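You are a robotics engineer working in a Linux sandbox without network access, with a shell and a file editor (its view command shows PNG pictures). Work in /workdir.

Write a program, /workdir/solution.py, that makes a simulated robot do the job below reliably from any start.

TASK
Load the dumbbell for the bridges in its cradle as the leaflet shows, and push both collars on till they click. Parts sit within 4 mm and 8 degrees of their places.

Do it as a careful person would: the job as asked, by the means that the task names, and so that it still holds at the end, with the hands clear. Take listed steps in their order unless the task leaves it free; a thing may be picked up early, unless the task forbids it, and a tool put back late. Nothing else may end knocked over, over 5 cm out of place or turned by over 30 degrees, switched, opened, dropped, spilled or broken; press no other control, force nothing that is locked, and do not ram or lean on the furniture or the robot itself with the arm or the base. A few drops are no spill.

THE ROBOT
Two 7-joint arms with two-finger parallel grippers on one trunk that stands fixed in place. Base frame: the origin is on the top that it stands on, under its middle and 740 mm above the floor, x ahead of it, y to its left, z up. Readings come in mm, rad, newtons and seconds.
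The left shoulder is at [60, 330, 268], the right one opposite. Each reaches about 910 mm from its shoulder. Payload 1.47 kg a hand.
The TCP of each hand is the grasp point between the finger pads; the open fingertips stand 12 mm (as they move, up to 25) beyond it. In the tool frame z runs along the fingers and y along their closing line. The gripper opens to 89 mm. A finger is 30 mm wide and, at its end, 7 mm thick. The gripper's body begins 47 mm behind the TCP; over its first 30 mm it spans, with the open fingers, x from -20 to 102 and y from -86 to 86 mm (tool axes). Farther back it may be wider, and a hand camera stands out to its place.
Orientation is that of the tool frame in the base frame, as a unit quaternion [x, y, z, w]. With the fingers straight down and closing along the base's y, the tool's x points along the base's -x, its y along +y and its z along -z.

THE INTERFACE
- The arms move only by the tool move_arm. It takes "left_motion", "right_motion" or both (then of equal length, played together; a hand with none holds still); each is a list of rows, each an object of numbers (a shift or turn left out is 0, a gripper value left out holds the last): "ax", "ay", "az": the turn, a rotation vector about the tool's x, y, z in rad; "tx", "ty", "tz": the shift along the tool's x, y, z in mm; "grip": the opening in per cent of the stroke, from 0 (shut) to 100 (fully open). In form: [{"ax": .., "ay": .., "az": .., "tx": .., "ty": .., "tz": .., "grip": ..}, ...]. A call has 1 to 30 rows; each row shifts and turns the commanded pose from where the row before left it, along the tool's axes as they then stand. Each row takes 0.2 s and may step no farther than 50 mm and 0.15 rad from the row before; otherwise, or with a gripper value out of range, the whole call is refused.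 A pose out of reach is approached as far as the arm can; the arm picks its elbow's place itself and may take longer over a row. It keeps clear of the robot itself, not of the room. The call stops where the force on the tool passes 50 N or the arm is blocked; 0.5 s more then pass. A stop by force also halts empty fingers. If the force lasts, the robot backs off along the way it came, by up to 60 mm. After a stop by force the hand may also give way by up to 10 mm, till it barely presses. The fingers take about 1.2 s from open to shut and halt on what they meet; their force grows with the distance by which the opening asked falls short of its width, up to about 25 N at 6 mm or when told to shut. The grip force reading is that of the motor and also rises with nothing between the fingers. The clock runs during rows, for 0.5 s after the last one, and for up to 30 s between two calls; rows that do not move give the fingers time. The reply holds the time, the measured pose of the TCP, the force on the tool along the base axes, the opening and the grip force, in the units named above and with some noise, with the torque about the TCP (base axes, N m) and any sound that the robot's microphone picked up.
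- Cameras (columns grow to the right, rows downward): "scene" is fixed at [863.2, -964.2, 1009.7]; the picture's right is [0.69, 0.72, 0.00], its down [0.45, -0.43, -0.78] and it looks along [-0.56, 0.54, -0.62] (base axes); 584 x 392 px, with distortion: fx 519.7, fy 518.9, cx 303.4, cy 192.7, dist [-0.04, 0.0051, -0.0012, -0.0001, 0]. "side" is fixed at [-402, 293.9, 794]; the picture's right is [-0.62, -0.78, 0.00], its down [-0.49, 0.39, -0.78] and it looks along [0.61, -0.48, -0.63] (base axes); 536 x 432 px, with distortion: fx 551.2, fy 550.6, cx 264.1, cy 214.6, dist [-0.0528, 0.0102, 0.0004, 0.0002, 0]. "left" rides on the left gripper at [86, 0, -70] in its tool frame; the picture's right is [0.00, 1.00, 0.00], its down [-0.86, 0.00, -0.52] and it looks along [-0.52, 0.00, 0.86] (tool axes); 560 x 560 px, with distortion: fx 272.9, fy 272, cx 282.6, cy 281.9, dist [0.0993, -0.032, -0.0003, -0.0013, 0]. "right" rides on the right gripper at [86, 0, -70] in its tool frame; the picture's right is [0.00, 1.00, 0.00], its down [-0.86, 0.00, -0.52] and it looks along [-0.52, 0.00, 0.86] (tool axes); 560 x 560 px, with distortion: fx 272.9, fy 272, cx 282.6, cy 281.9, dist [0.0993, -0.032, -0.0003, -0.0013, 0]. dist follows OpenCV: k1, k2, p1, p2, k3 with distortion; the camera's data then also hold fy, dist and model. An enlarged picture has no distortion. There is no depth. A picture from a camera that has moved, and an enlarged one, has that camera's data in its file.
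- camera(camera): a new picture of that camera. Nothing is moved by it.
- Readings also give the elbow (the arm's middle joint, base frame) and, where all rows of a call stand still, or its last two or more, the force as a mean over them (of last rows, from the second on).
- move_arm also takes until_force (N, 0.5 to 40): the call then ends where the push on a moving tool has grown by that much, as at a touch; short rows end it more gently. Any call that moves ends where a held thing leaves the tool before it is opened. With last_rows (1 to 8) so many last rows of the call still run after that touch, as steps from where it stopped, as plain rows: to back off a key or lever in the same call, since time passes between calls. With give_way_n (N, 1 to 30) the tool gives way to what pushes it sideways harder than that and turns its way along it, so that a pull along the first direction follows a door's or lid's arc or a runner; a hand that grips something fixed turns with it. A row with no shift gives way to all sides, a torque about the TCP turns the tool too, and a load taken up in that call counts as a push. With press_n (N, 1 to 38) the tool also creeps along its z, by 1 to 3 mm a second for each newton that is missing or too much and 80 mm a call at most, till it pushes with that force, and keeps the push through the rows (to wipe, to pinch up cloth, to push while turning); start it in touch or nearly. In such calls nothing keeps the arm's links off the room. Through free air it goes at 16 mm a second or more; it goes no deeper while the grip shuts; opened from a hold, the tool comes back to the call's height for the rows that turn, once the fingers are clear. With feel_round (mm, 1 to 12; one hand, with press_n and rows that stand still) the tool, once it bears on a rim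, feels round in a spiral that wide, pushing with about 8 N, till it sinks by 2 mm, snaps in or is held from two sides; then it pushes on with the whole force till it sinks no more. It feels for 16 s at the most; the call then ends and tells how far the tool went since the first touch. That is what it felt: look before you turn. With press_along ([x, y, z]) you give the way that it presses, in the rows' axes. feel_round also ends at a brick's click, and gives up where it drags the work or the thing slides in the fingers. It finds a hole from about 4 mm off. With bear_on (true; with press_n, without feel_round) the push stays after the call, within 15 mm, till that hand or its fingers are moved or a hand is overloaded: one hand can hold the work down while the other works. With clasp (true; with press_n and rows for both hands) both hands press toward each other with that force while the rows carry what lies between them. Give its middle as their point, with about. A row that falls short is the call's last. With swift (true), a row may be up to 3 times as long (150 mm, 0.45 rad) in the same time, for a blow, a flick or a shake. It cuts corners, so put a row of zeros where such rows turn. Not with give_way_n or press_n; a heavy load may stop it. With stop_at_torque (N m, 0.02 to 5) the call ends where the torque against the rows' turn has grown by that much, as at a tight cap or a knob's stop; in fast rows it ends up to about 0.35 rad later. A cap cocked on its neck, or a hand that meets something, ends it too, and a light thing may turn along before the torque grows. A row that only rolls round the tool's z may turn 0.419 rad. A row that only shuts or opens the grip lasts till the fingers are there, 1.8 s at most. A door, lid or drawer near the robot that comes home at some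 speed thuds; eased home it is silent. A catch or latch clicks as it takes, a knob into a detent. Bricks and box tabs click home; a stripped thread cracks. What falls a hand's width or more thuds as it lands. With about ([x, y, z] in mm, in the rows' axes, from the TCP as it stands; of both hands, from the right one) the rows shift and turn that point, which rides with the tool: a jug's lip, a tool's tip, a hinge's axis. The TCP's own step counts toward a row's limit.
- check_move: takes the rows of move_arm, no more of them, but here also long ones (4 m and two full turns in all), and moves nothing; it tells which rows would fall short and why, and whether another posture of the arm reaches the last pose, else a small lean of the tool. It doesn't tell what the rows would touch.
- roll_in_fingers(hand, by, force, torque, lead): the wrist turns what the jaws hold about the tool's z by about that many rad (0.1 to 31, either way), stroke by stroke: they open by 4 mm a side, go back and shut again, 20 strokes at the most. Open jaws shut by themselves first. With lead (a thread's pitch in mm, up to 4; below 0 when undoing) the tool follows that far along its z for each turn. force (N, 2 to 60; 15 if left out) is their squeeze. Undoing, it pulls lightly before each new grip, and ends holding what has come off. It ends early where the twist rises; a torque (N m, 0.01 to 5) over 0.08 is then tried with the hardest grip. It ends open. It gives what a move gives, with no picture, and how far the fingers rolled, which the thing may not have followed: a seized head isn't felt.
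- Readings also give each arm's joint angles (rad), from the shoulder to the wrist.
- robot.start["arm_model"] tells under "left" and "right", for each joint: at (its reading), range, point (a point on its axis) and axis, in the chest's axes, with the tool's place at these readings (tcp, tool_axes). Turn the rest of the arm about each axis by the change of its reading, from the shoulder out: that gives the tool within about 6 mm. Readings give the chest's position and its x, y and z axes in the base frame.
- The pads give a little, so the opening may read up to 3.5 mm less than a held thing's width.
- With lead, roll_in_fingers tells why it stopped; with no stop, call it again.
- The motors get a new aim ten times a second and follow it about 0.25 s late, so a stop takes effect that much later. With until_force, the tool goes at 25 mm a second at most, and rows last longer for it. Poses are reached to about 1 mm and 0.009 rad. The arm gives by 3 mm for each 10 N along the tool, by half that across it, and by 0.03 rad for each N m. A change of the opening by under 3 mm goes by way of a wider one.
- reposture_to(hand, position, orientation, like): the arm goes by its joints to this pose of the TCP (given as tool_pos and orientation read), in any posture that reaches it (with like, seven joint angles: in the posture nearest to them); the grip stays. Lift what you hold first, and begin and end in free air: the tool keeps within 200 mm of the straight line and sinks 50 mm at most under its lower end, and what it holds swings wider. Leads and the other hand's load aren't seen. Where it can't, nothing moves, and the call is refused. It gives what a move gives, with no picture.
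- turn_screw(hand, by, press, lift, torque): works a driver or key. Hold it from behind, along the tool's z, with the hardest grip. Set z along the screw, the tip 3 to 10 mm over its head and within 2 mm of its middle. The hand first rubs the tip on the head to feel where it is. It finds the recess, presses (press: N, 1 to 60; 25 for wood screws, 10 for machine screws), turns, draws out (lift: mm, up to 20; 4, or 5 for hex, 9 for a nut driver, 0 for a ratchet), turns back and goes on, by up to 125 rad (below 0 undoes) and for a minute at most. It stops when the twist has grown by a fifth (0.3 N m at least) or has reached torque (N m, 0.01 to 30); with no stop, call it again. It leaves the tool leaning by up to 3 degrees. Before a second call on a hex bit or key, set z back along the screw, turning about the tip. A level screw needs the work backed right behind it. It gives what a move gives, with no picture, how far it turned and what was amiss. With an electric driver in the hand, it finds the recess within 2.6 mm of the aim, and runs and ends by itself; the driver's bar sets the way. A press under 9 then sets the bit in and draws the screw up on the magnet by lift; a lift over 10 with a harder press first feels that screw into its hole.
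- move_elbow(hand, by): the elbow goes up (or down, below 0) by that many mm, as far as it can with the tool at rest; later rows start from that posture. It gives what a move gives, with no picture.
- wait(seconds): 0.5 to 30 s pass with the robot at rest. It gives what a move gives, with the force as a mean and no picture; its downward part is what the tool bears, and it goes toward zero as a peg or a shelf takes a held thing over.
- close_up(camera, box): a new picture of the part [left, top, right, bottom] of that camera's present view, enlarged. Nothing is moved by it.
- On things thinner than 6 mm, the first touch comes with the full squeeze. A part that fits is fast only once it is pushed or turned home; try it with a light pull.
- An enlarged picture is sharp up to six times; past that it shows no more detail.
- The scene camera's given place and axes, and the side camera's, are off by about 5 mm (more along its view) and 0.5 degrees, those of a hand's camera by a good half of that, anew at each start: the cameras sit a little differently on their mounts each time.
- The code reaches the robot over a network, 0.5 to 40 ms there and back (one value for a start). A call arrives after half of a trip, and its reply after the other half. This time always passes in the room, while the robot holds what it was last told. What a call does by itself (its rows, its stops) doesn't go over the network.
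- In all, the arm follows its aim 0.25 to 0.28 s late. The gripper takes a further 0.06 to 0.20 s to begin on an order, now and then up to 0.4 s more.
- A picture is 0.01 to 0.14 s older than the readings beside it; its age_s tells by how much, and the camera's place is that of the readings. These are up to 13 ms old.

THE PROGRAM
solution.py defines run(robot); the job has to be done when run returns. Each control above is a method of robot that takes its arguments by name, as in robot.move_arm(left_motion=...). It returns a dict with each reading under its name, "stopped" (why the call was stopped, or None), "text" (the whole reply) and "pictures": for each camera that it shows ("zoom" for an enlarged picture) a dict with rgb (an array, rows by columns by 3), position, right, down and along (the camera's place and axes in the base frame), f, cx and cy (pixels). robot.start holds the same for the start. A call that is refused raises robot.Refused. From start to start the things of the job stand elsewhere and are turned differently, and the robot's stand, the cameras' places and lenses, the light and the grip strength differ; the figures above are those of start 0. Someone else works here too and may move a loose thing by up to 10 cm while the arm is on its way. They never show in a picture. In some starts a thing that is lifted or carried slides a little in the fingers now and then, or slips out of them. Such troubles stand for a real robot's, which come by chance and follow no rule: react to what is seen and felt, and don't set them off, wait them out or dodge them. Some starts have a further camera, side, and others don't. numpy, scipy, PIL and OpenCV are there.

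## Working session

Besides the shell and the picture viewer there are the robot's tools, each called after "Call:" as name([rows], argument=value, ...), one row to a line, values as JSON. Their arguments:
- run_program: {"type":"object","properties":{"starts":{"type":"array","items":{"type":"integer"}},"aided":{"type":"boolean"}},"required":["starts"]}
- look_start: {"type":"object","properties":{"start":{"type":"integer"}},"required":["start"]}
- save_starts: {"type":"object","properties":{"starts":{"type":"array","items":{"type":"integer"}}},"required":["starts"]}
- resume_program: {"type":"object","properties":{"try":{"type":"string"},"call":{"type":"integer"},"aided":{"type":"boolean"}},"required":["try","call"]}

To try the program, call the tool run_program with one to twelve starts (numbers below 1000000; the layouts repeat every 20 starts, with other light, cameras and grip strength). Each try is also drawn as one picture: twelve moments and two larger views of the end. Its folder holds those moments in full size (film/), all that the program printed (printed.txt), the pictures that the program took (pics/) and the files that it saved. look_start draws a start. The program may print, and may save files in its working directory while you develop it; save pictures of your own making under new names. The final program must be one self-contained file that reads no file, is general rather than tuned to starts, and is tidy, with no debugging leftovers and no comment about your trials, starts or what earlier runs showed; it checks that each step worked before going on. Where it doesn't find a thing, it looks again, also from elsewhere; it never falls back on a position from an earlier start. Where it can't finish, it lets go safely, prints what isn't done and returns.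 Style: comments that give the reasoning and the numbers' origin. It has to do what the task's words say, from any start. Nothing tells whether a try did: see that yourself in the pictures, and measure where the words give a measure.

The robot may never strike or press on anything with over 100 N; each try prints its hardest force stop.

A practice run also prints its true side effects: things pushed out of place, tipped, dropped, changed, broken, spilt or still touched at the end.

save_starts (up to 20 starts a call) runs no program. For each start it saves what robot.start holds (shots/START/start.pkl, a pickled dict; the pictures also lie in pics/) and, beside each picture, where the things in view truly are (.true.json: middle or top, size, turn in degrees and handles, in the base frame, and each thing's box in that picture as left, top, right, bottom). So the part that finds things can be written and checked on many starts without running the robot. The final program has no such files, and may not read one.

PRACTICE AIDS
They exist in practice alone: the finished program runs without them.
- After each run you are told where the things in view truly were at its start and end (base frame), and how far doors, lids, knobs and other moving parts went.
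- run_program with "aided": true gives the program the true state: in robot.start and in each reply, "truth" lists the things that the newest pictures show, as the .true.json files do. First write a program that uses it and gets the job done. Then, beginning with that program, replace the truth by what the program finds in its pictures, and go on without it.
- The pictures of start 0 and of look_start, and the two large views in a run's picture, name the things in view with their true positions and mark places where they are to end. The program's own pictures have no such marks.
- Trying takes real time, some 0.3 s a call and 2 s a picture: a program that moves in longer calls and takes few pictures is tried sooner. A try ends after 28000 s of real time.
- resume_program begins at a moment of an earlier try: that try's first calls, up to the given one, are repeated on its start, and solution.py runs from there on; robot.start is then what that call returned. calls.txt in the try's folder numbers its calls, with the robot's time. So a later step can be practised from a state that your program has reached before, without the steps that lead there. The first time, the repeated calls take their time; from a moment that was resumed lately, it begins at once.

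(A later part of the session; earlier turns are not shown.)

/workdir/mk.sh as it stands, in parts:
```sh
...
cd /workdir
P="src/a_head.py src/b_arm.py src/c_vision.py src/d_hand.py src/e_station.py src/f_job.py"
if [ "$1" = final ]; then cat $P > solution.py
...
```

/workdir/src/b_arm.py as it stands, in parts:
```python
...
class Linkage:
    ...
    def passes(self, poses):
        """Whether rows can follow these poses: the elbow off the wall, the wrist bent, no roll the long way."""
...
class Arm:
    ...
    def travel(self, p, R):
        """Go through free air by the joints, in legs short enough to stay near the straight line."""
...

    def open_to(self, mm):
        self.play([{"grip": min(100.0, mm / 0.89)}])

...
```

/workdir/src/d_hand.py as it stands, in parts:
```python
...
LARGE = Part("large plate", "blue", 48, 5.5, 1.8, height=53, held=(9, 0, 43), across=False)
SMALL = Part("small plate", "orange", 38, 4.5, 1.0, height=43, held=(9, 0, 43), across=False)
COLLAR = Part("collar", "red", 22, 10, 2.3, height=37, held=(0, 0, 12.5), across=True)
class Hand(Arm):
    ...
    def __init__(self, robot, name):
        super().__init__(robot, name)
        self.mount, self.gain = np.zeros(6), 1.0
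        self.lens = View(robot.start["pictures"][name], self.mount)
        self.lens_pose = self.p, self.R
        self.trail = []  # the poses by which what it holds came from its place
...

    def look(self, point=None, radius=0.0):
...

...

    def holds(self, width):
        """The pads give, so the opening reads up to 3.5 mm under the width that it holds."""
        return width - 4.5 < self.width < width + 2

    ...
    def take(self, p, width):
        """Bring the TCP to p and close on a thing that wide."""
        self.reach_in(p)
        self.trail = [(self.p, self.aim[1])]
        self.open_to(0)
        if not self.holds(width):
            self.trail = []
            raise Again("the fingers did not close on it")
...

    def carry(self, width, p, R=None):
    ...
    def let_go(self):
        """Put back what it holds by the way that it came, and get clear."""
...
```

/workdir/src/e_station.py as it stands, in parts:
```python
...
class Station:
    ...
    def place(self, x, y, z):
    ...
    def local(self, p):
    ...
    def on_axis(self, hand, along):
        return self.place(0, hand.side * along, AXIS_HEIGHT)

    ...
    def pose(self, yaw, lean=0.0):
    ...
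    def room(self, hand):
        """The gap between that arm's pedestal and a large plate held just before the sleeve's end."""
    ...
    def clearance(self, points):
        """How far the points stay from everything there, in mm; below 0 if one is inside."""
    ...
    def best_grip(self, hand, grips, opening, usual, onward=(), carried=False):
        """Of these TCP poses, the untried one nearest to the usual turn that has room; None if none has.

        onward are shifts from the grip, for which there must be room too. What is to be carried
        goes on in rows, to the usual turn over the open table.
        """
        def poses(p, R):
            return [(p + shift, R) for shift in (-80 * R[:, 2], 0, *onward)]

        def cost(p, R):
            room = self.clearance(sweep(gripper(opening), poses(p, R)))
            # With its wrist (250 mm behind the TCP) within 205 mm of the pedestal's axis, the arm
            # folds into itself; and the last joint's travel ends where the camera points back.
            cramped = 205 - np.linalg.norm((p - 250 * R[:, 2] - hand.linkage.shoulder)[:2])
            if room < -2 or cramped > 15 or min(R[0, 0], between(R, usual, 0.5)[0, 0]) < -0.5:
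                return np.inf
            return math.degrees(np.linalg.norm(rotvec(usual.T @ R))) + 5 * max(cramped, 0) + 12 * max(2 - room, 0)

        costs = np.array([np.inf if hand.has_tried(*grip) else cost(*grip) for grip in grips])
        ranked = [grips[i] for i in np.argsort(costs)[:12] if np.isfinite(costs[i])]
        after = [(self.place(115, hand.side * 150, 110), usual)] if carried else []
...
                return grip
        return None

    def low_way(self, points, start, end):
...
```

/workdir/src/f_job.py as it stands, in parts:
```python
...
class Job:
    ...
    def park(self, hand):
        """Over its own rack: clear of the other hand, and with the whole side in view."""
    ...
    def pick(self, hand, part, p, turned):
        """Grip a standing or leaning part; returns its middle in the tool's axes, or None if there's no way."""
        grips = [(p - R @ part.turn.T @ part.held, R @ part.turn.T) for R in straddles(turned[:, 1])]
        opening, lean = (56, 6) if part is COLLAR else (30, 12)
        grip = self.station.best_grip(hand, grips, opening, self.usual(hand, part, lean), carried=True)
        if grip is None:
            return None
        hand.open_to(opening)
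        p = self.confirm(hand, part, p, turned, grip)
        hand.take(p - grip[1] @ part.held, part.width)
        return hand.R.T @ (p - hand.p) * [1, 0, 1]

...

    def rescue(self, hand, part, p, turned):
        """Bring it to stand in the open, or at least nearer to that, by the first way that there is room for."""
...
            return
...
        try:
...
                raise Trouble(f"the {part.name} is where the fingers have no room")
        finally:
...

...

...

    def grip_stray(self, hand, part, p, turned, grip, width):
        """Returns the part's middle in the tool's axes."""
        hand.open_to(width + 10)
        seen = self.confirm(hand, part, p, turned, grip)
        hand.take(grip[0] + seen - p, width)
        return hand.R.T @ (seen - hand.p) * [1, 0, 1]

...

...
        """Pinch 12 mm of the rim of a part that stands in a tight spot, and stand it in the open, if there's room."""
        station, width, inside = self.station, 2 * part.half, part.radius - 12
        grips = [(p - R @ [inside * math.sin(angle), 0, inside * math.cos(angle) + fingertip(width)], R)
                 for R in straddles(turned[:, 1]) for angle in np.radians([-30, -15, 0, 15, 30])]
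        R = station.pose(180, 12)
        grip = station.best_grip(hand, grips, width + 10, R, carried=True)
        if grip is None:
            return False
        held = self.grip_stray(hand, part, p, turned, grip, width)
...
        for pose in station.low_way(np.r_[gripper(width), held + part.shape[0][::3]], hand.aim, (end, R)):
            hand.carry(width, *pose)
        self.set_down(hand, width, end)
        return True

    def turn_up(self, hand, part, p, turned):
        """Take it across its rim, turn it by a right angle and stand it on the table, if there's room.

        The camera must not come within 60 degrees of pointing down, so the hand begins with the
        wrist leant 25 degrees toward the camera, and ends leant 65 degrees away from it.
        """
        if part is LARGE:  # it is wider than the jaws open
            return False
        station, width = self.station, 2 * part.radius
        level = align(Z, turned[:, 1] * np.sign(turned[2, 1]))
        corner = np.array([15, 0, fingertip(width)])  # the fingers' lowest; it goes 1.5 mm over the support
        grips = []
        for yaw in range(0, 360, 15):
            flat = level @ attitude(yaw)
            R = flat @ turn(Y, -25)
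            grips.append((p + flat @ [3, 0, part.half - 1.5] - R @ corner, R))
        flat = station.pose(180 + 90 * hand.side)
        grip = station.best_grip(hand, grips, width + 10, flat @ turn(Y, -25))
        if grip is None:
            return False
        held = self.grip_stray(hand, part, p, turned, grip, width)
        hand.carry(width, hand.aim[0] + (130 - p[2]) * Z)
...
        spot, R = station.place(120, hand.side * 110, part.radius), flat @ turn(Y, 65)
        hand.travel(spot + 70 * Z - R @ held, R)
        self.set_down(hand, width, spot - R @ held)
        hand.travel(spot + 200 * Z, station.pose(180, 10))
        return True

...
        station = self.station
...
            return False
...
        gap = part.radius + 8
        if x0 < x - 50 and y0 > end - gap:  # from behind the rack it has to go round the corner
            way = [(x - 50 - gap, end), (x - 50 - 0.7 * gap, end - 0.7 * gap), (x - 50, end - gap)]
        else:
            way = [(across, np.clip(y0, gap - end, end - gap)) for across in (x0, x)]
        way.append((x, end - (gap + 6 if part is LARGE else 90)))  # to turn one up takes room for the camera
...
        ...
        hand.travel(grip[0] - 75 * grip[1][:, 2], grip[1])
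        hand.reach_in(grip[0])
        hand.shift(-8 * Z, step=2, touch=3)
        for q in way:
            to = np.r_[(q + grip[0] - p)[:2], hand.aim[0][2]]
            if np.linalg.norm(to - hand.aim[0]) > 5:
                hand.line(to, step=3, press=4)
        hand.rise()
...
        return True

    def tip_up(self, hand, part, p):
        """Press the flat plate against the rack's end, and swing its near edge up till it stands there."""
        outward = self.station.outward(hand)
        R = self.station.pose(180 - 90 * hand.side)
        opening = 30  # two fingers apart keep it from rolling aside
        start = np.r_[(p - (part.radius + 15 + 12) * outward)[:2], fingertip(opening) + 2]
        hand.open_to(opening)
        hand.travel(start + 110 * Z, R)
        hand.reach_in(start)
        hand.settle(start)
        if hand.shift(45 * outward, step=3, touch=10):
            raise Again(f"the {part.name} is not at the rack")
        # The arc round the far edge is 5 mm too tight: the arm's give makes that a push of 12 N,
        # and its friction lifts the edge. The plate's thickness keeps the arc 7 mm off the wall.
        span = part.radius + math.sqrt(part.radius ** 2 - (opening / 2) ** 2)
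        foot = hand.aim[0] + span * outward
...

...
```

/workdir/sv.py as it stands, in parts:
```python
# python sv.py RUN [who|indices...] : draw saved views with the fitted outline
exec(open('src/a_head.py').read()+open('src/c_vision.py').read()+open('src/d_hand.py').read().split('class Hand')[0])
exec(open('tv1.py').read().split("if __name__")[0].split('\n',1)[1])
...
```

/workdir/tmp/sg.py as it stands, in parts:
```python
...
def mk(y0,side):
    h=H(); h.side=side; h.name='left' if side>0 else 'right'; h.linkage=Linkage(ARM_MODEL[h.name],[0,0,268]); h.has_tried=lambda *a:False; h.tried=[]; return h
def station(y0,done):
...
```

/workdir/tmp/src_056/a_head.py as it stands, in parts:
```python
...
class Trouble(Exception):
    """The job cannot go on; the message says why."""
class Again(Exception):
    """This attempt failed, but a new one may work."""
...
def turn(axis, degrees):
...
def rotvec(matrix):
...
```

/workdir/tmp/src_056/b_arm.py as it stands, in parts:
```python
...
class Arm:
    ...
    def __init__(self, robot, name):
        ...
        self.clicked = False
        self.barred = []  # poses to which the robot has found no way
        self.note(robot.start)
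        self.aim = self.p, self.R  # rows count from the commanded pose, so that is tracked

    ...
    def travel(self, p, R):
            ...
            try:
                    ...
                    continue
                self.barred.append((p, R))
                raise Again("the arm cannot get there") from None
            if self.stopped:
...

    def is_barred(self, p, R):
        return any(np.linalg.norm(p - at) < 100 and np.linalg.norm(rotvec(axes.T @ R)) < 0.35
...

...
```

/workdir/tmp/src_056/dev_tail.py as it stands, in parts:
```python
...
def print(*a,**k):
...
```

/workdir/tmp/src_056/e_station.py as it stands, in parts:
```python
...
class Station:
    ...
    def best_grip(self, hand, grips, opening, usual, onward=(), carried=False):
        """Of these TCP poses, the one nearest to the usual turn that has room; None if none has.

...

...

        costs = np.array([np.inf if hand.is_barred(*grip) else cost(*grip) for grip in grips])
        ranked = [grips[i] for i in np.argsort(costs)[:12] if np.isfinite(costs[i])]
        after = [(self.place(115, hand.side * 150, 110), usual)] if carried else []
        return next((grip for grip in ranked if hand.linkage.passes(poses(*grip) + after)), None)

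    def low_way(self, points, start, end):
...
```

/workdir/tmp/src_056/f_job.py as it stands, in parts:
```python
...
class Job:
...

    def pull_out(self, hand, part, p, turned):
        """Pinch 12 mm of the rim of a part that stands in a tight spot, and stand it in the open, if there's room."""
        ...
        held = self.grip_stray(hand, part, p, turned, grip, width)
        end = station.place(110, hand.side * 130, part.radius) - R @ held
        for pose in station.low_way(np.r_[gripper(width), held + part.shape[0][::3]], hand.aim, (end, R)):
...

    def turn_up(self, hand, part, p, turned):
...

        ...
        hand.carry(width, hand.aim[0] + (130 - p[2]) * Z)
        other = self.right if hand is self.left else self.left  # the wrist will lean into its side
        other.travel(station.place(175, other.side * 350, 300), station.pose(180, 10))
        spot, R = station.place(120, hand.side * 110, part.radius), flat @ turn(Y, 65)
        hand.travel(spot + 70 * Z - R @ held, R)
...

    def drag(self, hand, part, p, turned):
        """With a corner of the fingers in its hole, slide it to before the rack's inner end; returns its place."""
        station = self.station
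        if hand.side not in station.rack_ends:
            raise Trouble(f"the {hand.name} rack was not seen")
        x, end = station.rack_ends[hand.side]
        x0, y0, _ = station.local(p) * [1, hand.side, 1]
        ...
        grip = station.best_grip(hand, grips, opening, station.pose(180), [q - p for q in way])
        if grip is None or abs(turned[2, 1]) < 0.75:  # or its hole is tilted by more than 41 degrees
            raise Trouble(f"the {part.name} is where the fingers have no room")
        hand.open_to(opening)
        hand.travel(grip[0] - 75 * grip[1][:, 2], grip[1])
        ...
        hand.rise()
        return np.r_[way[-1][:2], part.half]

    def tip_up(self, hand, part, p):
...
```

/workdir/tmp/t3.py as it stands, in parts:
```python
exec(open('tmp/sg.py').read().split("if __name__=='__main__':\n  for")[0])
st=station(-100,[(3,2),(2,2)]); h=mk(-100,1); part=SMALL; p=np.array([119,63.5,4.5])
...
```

```bash
cd /workdir; python - <<'E'
s=open('src/b_arm.py').read()
s=s.replace('''        self.barred = []  # poses to which the robot has found no way
''','')
s=s.replace('''                self.barred.append((p, R))
''','')
a=s.index("    def is_barred(self"); b=s.index("    def open_to(self")
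s=s[:a]+s[b:]
open('src/b_arm.py','w').write(s)

s=open('src/d_hand.py').read()
s=s.replace('''        self.trail = []  # the poses by which what it holds came from its place
''','''        self.trail = []  # the poses by which what it holds came from its place
        self.tried = []  # the grips chosen since it last got hold of something
''')
s=s.replace('''    def holds(self, width):''','''    def has_tried(self, p, R):
        """Whether it has failed with a grip within 15 mm and 20 degrees of this one."""
        return any(np.linalg.norm(p - at) < 15 and np.linalg.norm(rotvec(axes.T @ R)) < 0.35
                   for at, axes in self.tried)

    def holds(self, width):''')
s=s.replace('''            raise Again("the fingers did not close on it")
''','''            raise Again("the fingers did not close on it")
        self.tried = []
''')
open('src/d_hand.py','w').write(s)

s=open('src/e_station.py').read()
s=s.replace("np.inf if hand.is_barred(*grip) else","np.inf if hand.has_tried(*grip) else")
s=s.replace('''        return next((grip for grip in ranked if hand.linkage.passes(poses(*grip) + after)), None)
''','''        for grip in ranked:
            if hand.linkage.passes(poses(*grip) + after):
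                hand.tried.append(grip)
                return grip
        return None
''')
s=s.replace("Of these TCP poses, the one nearest to the usual turn that has room; None if none has.","Of these TCP poses, the untried one nearest to the usual turn that has room; None if none has.")
open('src/e_station.py','w').write(s)

s=open('src/f_job.py').read()
a=s.index("    def rescue(self"); b=s.index("    def grip_stray(self")
s=s[:a]+'''    def rescue(self, hand, part, p, turned):
        """Bring it to stand in the open, or at least nearer to that, by the first way that there is room for."""
        side, stray = hand.side, (part, p, turned)
        if self.pull_out(hand, side, *stray) or self.turn_up(hand, *stray) or self.drag(hand, side, *stray):
            return
        # Near its own pedestal an arm is folded too tightly, but the other one is not.
        helper = self.other(hand)
        self.make_way(hand)
        try:
            helper.travel(self.station.place(130, self.station.local(p)[1], 220), self.station.pose(180, 10))
            if not (self.pull_out(helper, side, *stray) or self.drag(helper, side, *stray)):
                raise Trouble(f"the {part.name} is where the fingers have no room")
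        finally:
            helper.let_go()
            self.park(helper)

    def other(self, hand):
        return self.right if hand is self.left else self.left

    def make_way(self, hand):
        hand.travel(self.station.place(175, hand.side * 380, 300), self.station.pose(180, 10))

'''+s[b:]
s=s.replace('''    def pull_out(self, hand, part, p, turned):''','''    def pull_out(self, hand, side, part, p, turned):''')
s=s.replace("end = station.place(110, hand.side * 130, part.radius) - R @ held","end = station.place(110, side * 130, part.radius) - R @ held")
s=s.replace('''        station, width = self.station, 2 * part.radius
        level =''','''        if part is LARGE:  # it is wider than the jaws open
            return False
        station, width = self.station, 2 * part.radius
        level =''')
s=s.replace('''        other = self.right if hand is self.left else self.left  # the wrist will lean into its side
        other.travel(station.place(175, other.side * 350, 300), station.pose(180, 10))
''','''        self.make_way(self.other(hand))  # the wrist will lean into its side
''')
a=s.index("    def drag(self"); b=s.index("    def tip_up(self")
d=s[a:b]
d=d.replace("def drag(self, hand, part, p, turned):","def drag(self, hand, side, part, p, turned):")
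d=d.replace("slide it to before the rack's inner end; returns its place.","slide it to before the rack's inner end, if there's room.")
d=d.replace('''        if hand.side not in station.rack_ends:
            raise Trouble(f"the {hand.name} rack was not seen")
''','''        if side not in station.rack_ends or abs(turned[2, 1]) < 0.75:  # the hole may tilt by 41 degrees
            return False
''')
d=d.replace("hand.side","side")
d=d.replace('''        if grip is None or abs(turned[2, 1]) < 0.75:  # or its hole is tilted by more than 41 degrees
            raise Trouble(f"the {part.name} is where the fingers have no room")
''','''        if grip is None:
            return False
''')
d=d.replace('''        return np.r_[way[-1][:2], part.half]
''','''        if part is LARGE and side == hand.side:
            self.tip_up(hand, part, way[-1])
        return True
''')
s=s[:a]+d+s[b:]
open('src/f_job.py','w').write(s)

s=open('tmp/sg.py').read()
s=s.replace("h.is_barred=lambda *a:False;","h.has_tried=lambda *a:False; h.tried=[];")
open('tmp/sg.py','w').write(s)
E
sed -n '/def rescue/,/the whole/p' src/f_job.py
cat > tmp/cov3.py <<'E'
exec(open('tmp/sg.py').read().split("if __name__=='__main__':\n  for")[0])
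import multiprocessing as mp, traceback
class Done(Exception): pass
def stop(*a,**k): raise Done()
def case(a):
    y0,side,part,flat,x,y=a; part={'L':LARGE,'S':SMALL,'C':COLLAR}[part]
    k={LARGE:(2,1),SMALL:(3,2),COLLAR:(4,3)}[part]
    st=station(y0,[k,k]); h=mk(y0,side); o=mk(y0,-side); job=Job.__new__(Job); job.station=st
    h.open_to=o.open_to=stop
    p=st.place(x,side*y,part.half if flat else part.radius); R=turn(X,90) if flat else np.eye(3)
    if st.clearance(p+part.shape[0][::4]@R.T+[0,0,1.5])<-1: return '#'
    out=''
    for c,f in (('.',lambda:job.pick(h,part,p,R)),('p',lambda:job.pull_out(h,side,part,p,R)),('t',lambda:job.turn_up(h,part,p,R)),('d',lambda:job.drag(h,side,part,p,R)),
                ('P',lambda:job.pull_out(o,side,part,p,R)),('D',lambda:job.drag(o,side,part,p,R))):
        try: f()
        except Done: return c
    return 'X'
if __name__=='__main__':
  xs=(55,30,5,-20,-45,-80); ys=(135,160,185,210)
  with mp.Pool(2) as P:
    for y0,side in ((-50,1),(-50,-1),(0,-1),(-100,-1)):
        cols=[]
        for part,flat in (('L',1),('S',1),('C',1),('L',0),('S',0),('C',0)):
            r=P.map(case,[(y0,side,part,flat,x,y) for x in xs for y in ys]); cols.append([''.join(r[i*len(ys):(i+1)*len(ys)]) for i in range(len(xs))])
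        print(y0,side,'L S C flat, L S C standing; columns',ys)
        for i,x in enumerate(xs): print('%4d'%x,'  '.join(c[i] for c in cols),flush=True)
E
time OMP_NUM_THREADS=1 OPENBLAS_NUM_THREADS=1 timeout 560 python tmp/cov3.py
```

```text
    def rescue(self, hand, part, p, turned):
        """Bring it to stand in the open, or at least nearer to that, by the first way that there is room for."""
        side, stray = hand.side, (part, p, turned)
        if self.pull_out(hand, side, *stray) or self.turn_up(hand, *stray) or self.drag(hand, side, *stray):
            return
        # Near its own pedestal an arm is folded too tightly, but the other one is not.
        helper = self.other(hand)
        self.make_way(hand)
        try:
            helper.travel(self.station.place(130, self.station.local(p)[1], 220), self.station.pose(180, 10))
            if not (self.pull_out(helper, side, *stray) or self.drag(helper, side, *stray)):
                raise Trouble(f"the {part.name} is where the fingers have no room")
        finally:
            helper.let_go()
            self.park(helper)

    def other(self, hand):
        return self.right if hand is self.left else self.left

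    def make_way(self, hand):
        hand.travel(self.station.place(175, hand.side * 380, 300), self.station.pose(180, 10))

    def grip_stray(self, hand, part, p, turned, grip, width):
        """Returns the part's middle in the tool's axes."""
        hand.open_to(width + 10)
        seen = self.confirm(hand, part, p, turned, grip)
        hand.take(grip[0] + seen - p, width)
        return hand.R.T @ (seen - hand.p) * [1, 0, 1]

    @staticmethod
    def set_down(hand, width, p):
        """Stand what it holds on the table, which that is to meet with the TCP at about p."""
        hand.carry(width, p + 16 * Z)
        hand.shift(-28 * Z, step=3, touch=3)
        hand.check_hold(width)
        hand.open_to(width + 6)
        hand.feel()  # between the fingers it comes to rest
        hand.release(width + 10, 40)
        hand.rise()

    def pull_out(self, hand, side, part, p, turned):
        """Pinch 12 mm of the rim of a part that stands in a tight spot, and stand it in the open, if there's room."""
        station, width, inside = self.station, 2 * part.half, part.radius - 12
        grips = [(p - R @ [inside * math.sin(angle), 0, inside * math.cos(angle) + fingertip(width)], R)
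                 for R in straddles(turned[:, 1]) for angle in np.radians([-30, -15, 0, 15, 30])]
        R = station.pose(180, 12)
        grip = station.best_grip(hand, grips, width + 10, R, carried=True)
        if grip is None:
            return False
        held = self.grip_stray(hand, part, p, turned, grip, width)
        end = station.place(110, side * 130, part.radius) - R @ held
        for pose in station.low_way(np.r_[gripper(width), held + part.shape[0][::3]], hand.aim, (end, R)):
            hand.carry(width, *pose)
        self.set_down(hand, width, end)
        return True

    def turn_up(self, hand, part, p, turned):
        """Take it across its rim, turn it by a right angle and stand it on the table, if there's room.

        The camera must not come within 60 degrees of pointing down, so the hand begins with the
        wrist leant 25 degrees toward the camera, and ends leant 65 degrees away from it.
        """
        if part is LARGE:  # it is wider than the jaws open
            return False
        station, width = self.station, 2 * part.radius
        level = align(Z, turned[:, 1] * np.sign(turned[2, 1]))
        corner = np.array([15, 0, fingertip(width)])  # the fingers' lowest; it goes 1.5 mm over the support
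        grips = []
        for yaw in range(0, 360, 15):
            flat = level @ attitude(yaw)
            R = flat @ turn(Y, -25)
            grips.append((p + flat @ [3, 0, part.half - 1.5] - R @ corner, R))
        flat = station.pose(180 + 90 * hand.side)
        grip = station.best_grip(hand, grips, width + 10, flat @ turn(Y, -25))
        if grip is None:
            return False
        held = self.grip_stray(hand, part, p, turned, grip, width)
        hand.carry(width, hand.aim[0] + (130 - p[2]) * Z)
        self.make_way(self.other(hand))  # the wrist will lean into its side
        spot, R = station.place(120, hand.side * 110, part.radius), flat @ turn(Y, 65)
        hand.travel(spot + 70 * Z - R @ held, R)
        self.set_down(hand, width, spot - R @ held)
        hand.travel(spot + 200 * Z, station.pose(180, 10))
        return True

    def drag(self, hand, side, part, p, turned):
        """With a corner of the fingers in its hole, slide it to before the rack's inner end, if there's room."""
        station = self.station
        if side not in station.rack_ends or abs(turned[2, 1]) < 0.75:  # the hole may tilt by 41 degrees
            return False
        x, end = station.rack_ends[side]
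        x0, y0, _ = station.local(p) * [1, side, 1]
        gap = part.radius + 8
        if x0 < x - 50 and y0 > end - gap:  # from behind the rack it has to go round the corner
            way = [(x - 50 - gap, end), (x - 50 - 0.7 * gap, end - 0.7 * gap), (x - 50, end - gap)]
        else:
            way = [(across, np.clip(y0, gap - end, end - gap)) for across in (x0, x)]
        way.append((x, end - (gap + 6 if part is LARGE else 90)))  # to turn one up takes room for the camera
        way = [station.place(across, side * out, p[2]) for across, out in way]
        # So spread, the corner wedges in the hole 4 mm over the table: it goes 7 or 5 mm deep.
        opening, grips = 11 if part is SMALL else 8, []
        hole = p + (part.half - 4.5) * turned[:, 1] * np.sign(turned[2, 1])
        for yaw in range(0, 360, 10):
            for lean in (40, -25):
                R = attitude(yaw) @ turn(Y, lean)
                grips.append((hole - R @ [-15 * np.sign(lean), 0, fingertip(opening)], R))
        grip = station.best_grip(hand, grips, opening, station.pose(180), [q - p for q in way])
        if grip is None:
            return False
        hand.open_to(opening)
        hand.travel(grip[0] - 75 * grip[1][:, 2], grip[1])
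        hand.reach_in(grip[0])
        hand.shift(-8 * Z, step=2, touch=3)
        for q in way:
            to = np.r_[(q + grip[0] - p)[:2], hand.aim[0][2]]
            if np.linalg.norm(to - hand.aim[0]) > 5:
                hand.line(to, step=3, press=4)
        hand.rise()
        if part is LARGE and side == hand.side:
            self.tip_up(hand, part, way[-1])
        return True

    def tip_up(self, hand, part, p):
        """Press the flat plate against the rack's end, and swing its near edge up till it stands there."""
        outward = self.station.outward(hand)
        R = self.station.pose(180 - 90 * hand.side)
        opening = 30  # two fingers apart keep it from rolling aside
        start = np.r_[(p - (part.radius + 15 + 12) * outward)[:2], fingertip(opening) + 2]
        hand.open_to(opening)
        hand.travel(start + 110 * Z, R)
        hand.reach_in(start)
        hand.settle(start)
        if hand.shift(45 * outward, step=3, touch=10):
            raise Again(f"the {part.name} is not at the rack")
        # The arc round the far edge is 5 mm too tight: the arm's give makes that a push of 12 N,
        # and its friction lifts the edge. The plate's thickness keeps the arc 7 mm off the wall.
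        span = part.radius + math.sqrt(part.radius ** 2 - (opening / 2) ** 2)
        foot = hand.aim[0] + span * outward
        for angle in np.radians([0, 10, 20, 30, 45, 60, 75, 90]):
            hand.line(foot - ((span - 5) * math.cos(angle) + 7 * math.sin(angle)) * outward
                      + (span - 5) * math.sin(angle) * Z, step=4)
        hand.rise()  # the fingers end on its top: drawn back, they would pull it over

    # ------------------------------------------------------------------------- the whole
-50 1 L S C flat, L S C standing; columns (135, 160, 185, 210)
  55 ####  ####  t###  #.##  ..##  .p##
  30 d###  dddd  tttt  #...  #...  p...
   5 XdDD  ddDt  tttt  ....  p...  ....
 -20 XDDD  XDDt  XDtt  ....  #...  ....
 -45 XDDD  XDtt  XDtt  #...  #...  p..p
 -80 #DDX  Xttt  Xttt  ....  ....  ...p
-50 -1 L S C flat, L S C standing; columns (135, 160, 185, 210)
  55 ####  ####  t###  .###  .###  .###
  30 d###  dddX  tttt  ....  ....  p...
   5 XXX#  XDX#  XDXt  ...#  p..#  X..p
 -20 XX##  XXX#  XXX#  ...#  ...#  pXp#
 -45 XX##  XX##  XXX#  ..p#  ..p#  pPX#
 -80 XX##  XX##  XXX#  ..p#  ..p#  ppt#
0 -1 L S C flat, L S C standing; columns (135, 160, 185, 210)
  55 ####  ####  t###  .###  .###  .###
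  30 d###  dddd  tttt  ....  ....  p...
   5 XDXX  DDDt  Xttt  ....  p...  ....
 -20 XDDX  XDDt  XDDt  ....  ....  ..pp
 -45 XDXX  XDXX  XDtt  ....  ....  pppp
 -80 DXXX  XXXX  XttX  ....  ....  .ppp
-100 -1 L S C flat, L S C standing; columns (135, 160, 185, 210)
  55 ####  ####  t###  .###  .###  .###
  30 X###  XXX#  dttt  ..##  ..##  p.pp
   5 X###  X###  XX##  .###  p###  Xp##
 -20 ####  X###  X###  p###  X###  X###
 -45 ####  ####  X###  p###  p###  X###
 -80 ####  ####  X###  p###  p###  X###
real	7m10.998s
user	12m58.341s
sys	0m0.368s
```

```bash
cd /workdir && ls && cat mk.sh && cat res.py && cat tmp/b1.py && wc -l src/*.py
```

```text
ck.py
devlib.py
fitdev.py
head.py
kin.py
mk.sh
pics
res.py
runs
sh.py
shots
solution.py
sq.py
src
src_v1
start0
sv.py
t1.py
t2.py
t3.py
t4.py
t5.py
t6.py
t7.py
tmp
tv1.py
tv2.py
tv3.py
tv4.py
tv5.py
tv6.py
tv7.py
v1.py
v2.py
vis.py
#!/bin/bash
cd /workdir
P="src/a_head.py src/b_arm.py src/c_vision.py src/d_hand.py src/e_station.py src/f_job.py"
if [ "$1" = final ]; then cat $P > solution.py
else cat $P src/dev_model.py src/dev_log.py src/dev_tail.py $1 > solution.py; fi
python -c "import ast;ast.parse(open('solution.py').read())" && python -c "import solution" && wc -l solution.py
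# python res.py RUN body.py : dev build that resumes with the calibration of RUN and runs body(job, spy)
import sys,pickle,subprocess,numpy as np
from scipy.spatial.transform import Rotation
V=pickle.load(open('runs/%s/views.pkl'%sys.argv[1],'rb'))
mount={};gain={};poses=[]
for v in V:
    mount[v['hand']]=list(map(float,v['mount']))
    if np.ndim(v['gain']): gain[v['hand']]=list(map(float,v['gain']))
    if v.get('who')=='calibrate': poses.append((v['p'],v['R']))
origin=np.mean([p for p,_ in poses],axis=0).tolist(); axes=Rotation.from_matrix([R for _,R in poses]).mean().as_matrix().tolist()
open('tmp/res_tail.py','w').write('''
STATE=%r
def setup(job,done):
    """done: (left count, right count) of parts gone from the racks; all but 'lost' are loaded"""
    st=job.station
    if any(g for g,_ in done): st.add_bar()
    for h,(gone,loaded) in zip(job.hands,done):
        items=[(q,st.place(x,h.side*y,q.height)) for q,x,y in((LARGE,123,186),(LARGE,123,232),(SMALL,121,278),(COLLAR,118.5,324))]
        _stock(st,h.side,items); st.stock=[i for i in st.stock if not any(i is j for j in items[:gone])]
        st.loaded+=[(q,st.on_axis(h,home)) for q,home in STEPS[:loaded]]
def _run(spy):
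    r=spy.r
    start=dict(r.wait(seconds=0.5)); start['arm_model']=ARM_MODEL
    start['pictures']={n:r.camera(camera=n)['pictures'][n] for n in ('left','right')}
    spy.start=start
    job=Job(spy); job.station=Station(np.array(STATE['origin']),np.array(STATE['axes']),[h.linkage.shoulder for h in job.hands])
    for h in job.hands:
        h.mount=np.array(STATE['mount'].get(h.name,[0]*6)); h.gain=np.array(STATE['gain'].get(h.name,[1,1,1.]))
    try: body(job,spy)
    except (Trouble,Again,spy.Refused) as why: print('Not done:',repr(why))
'''%dict(origin=origin,axes=axes,mount=mount,gain=gain)+open(sys.argv[2]).read())
subprocess.run(['./mk.sh','tmp/res_tail.py'])
print(origin)
def body(job,spy):
    setup(job,[(4,3),(4,4)])
    h=job.left; job.missing.append('x'); job.attempt(h,'x',lambda t: job.load(h,COLLAR,106.5,1))
   58 src/a_head.py
  157 src/b_arm.py
  190 src/c_vision.py
  155 src/d_hand.py
   21 src/dev_drop.py
   36 src/dev_log.py
    1 src/dev_model.py
   33 src/dev_tail.py
  151 src/e_station.py
  550 src/f_job.py
   32 src/t_look.py
   62 src/t_mech.py
   22 src/t_reach.py
 1468 total
```

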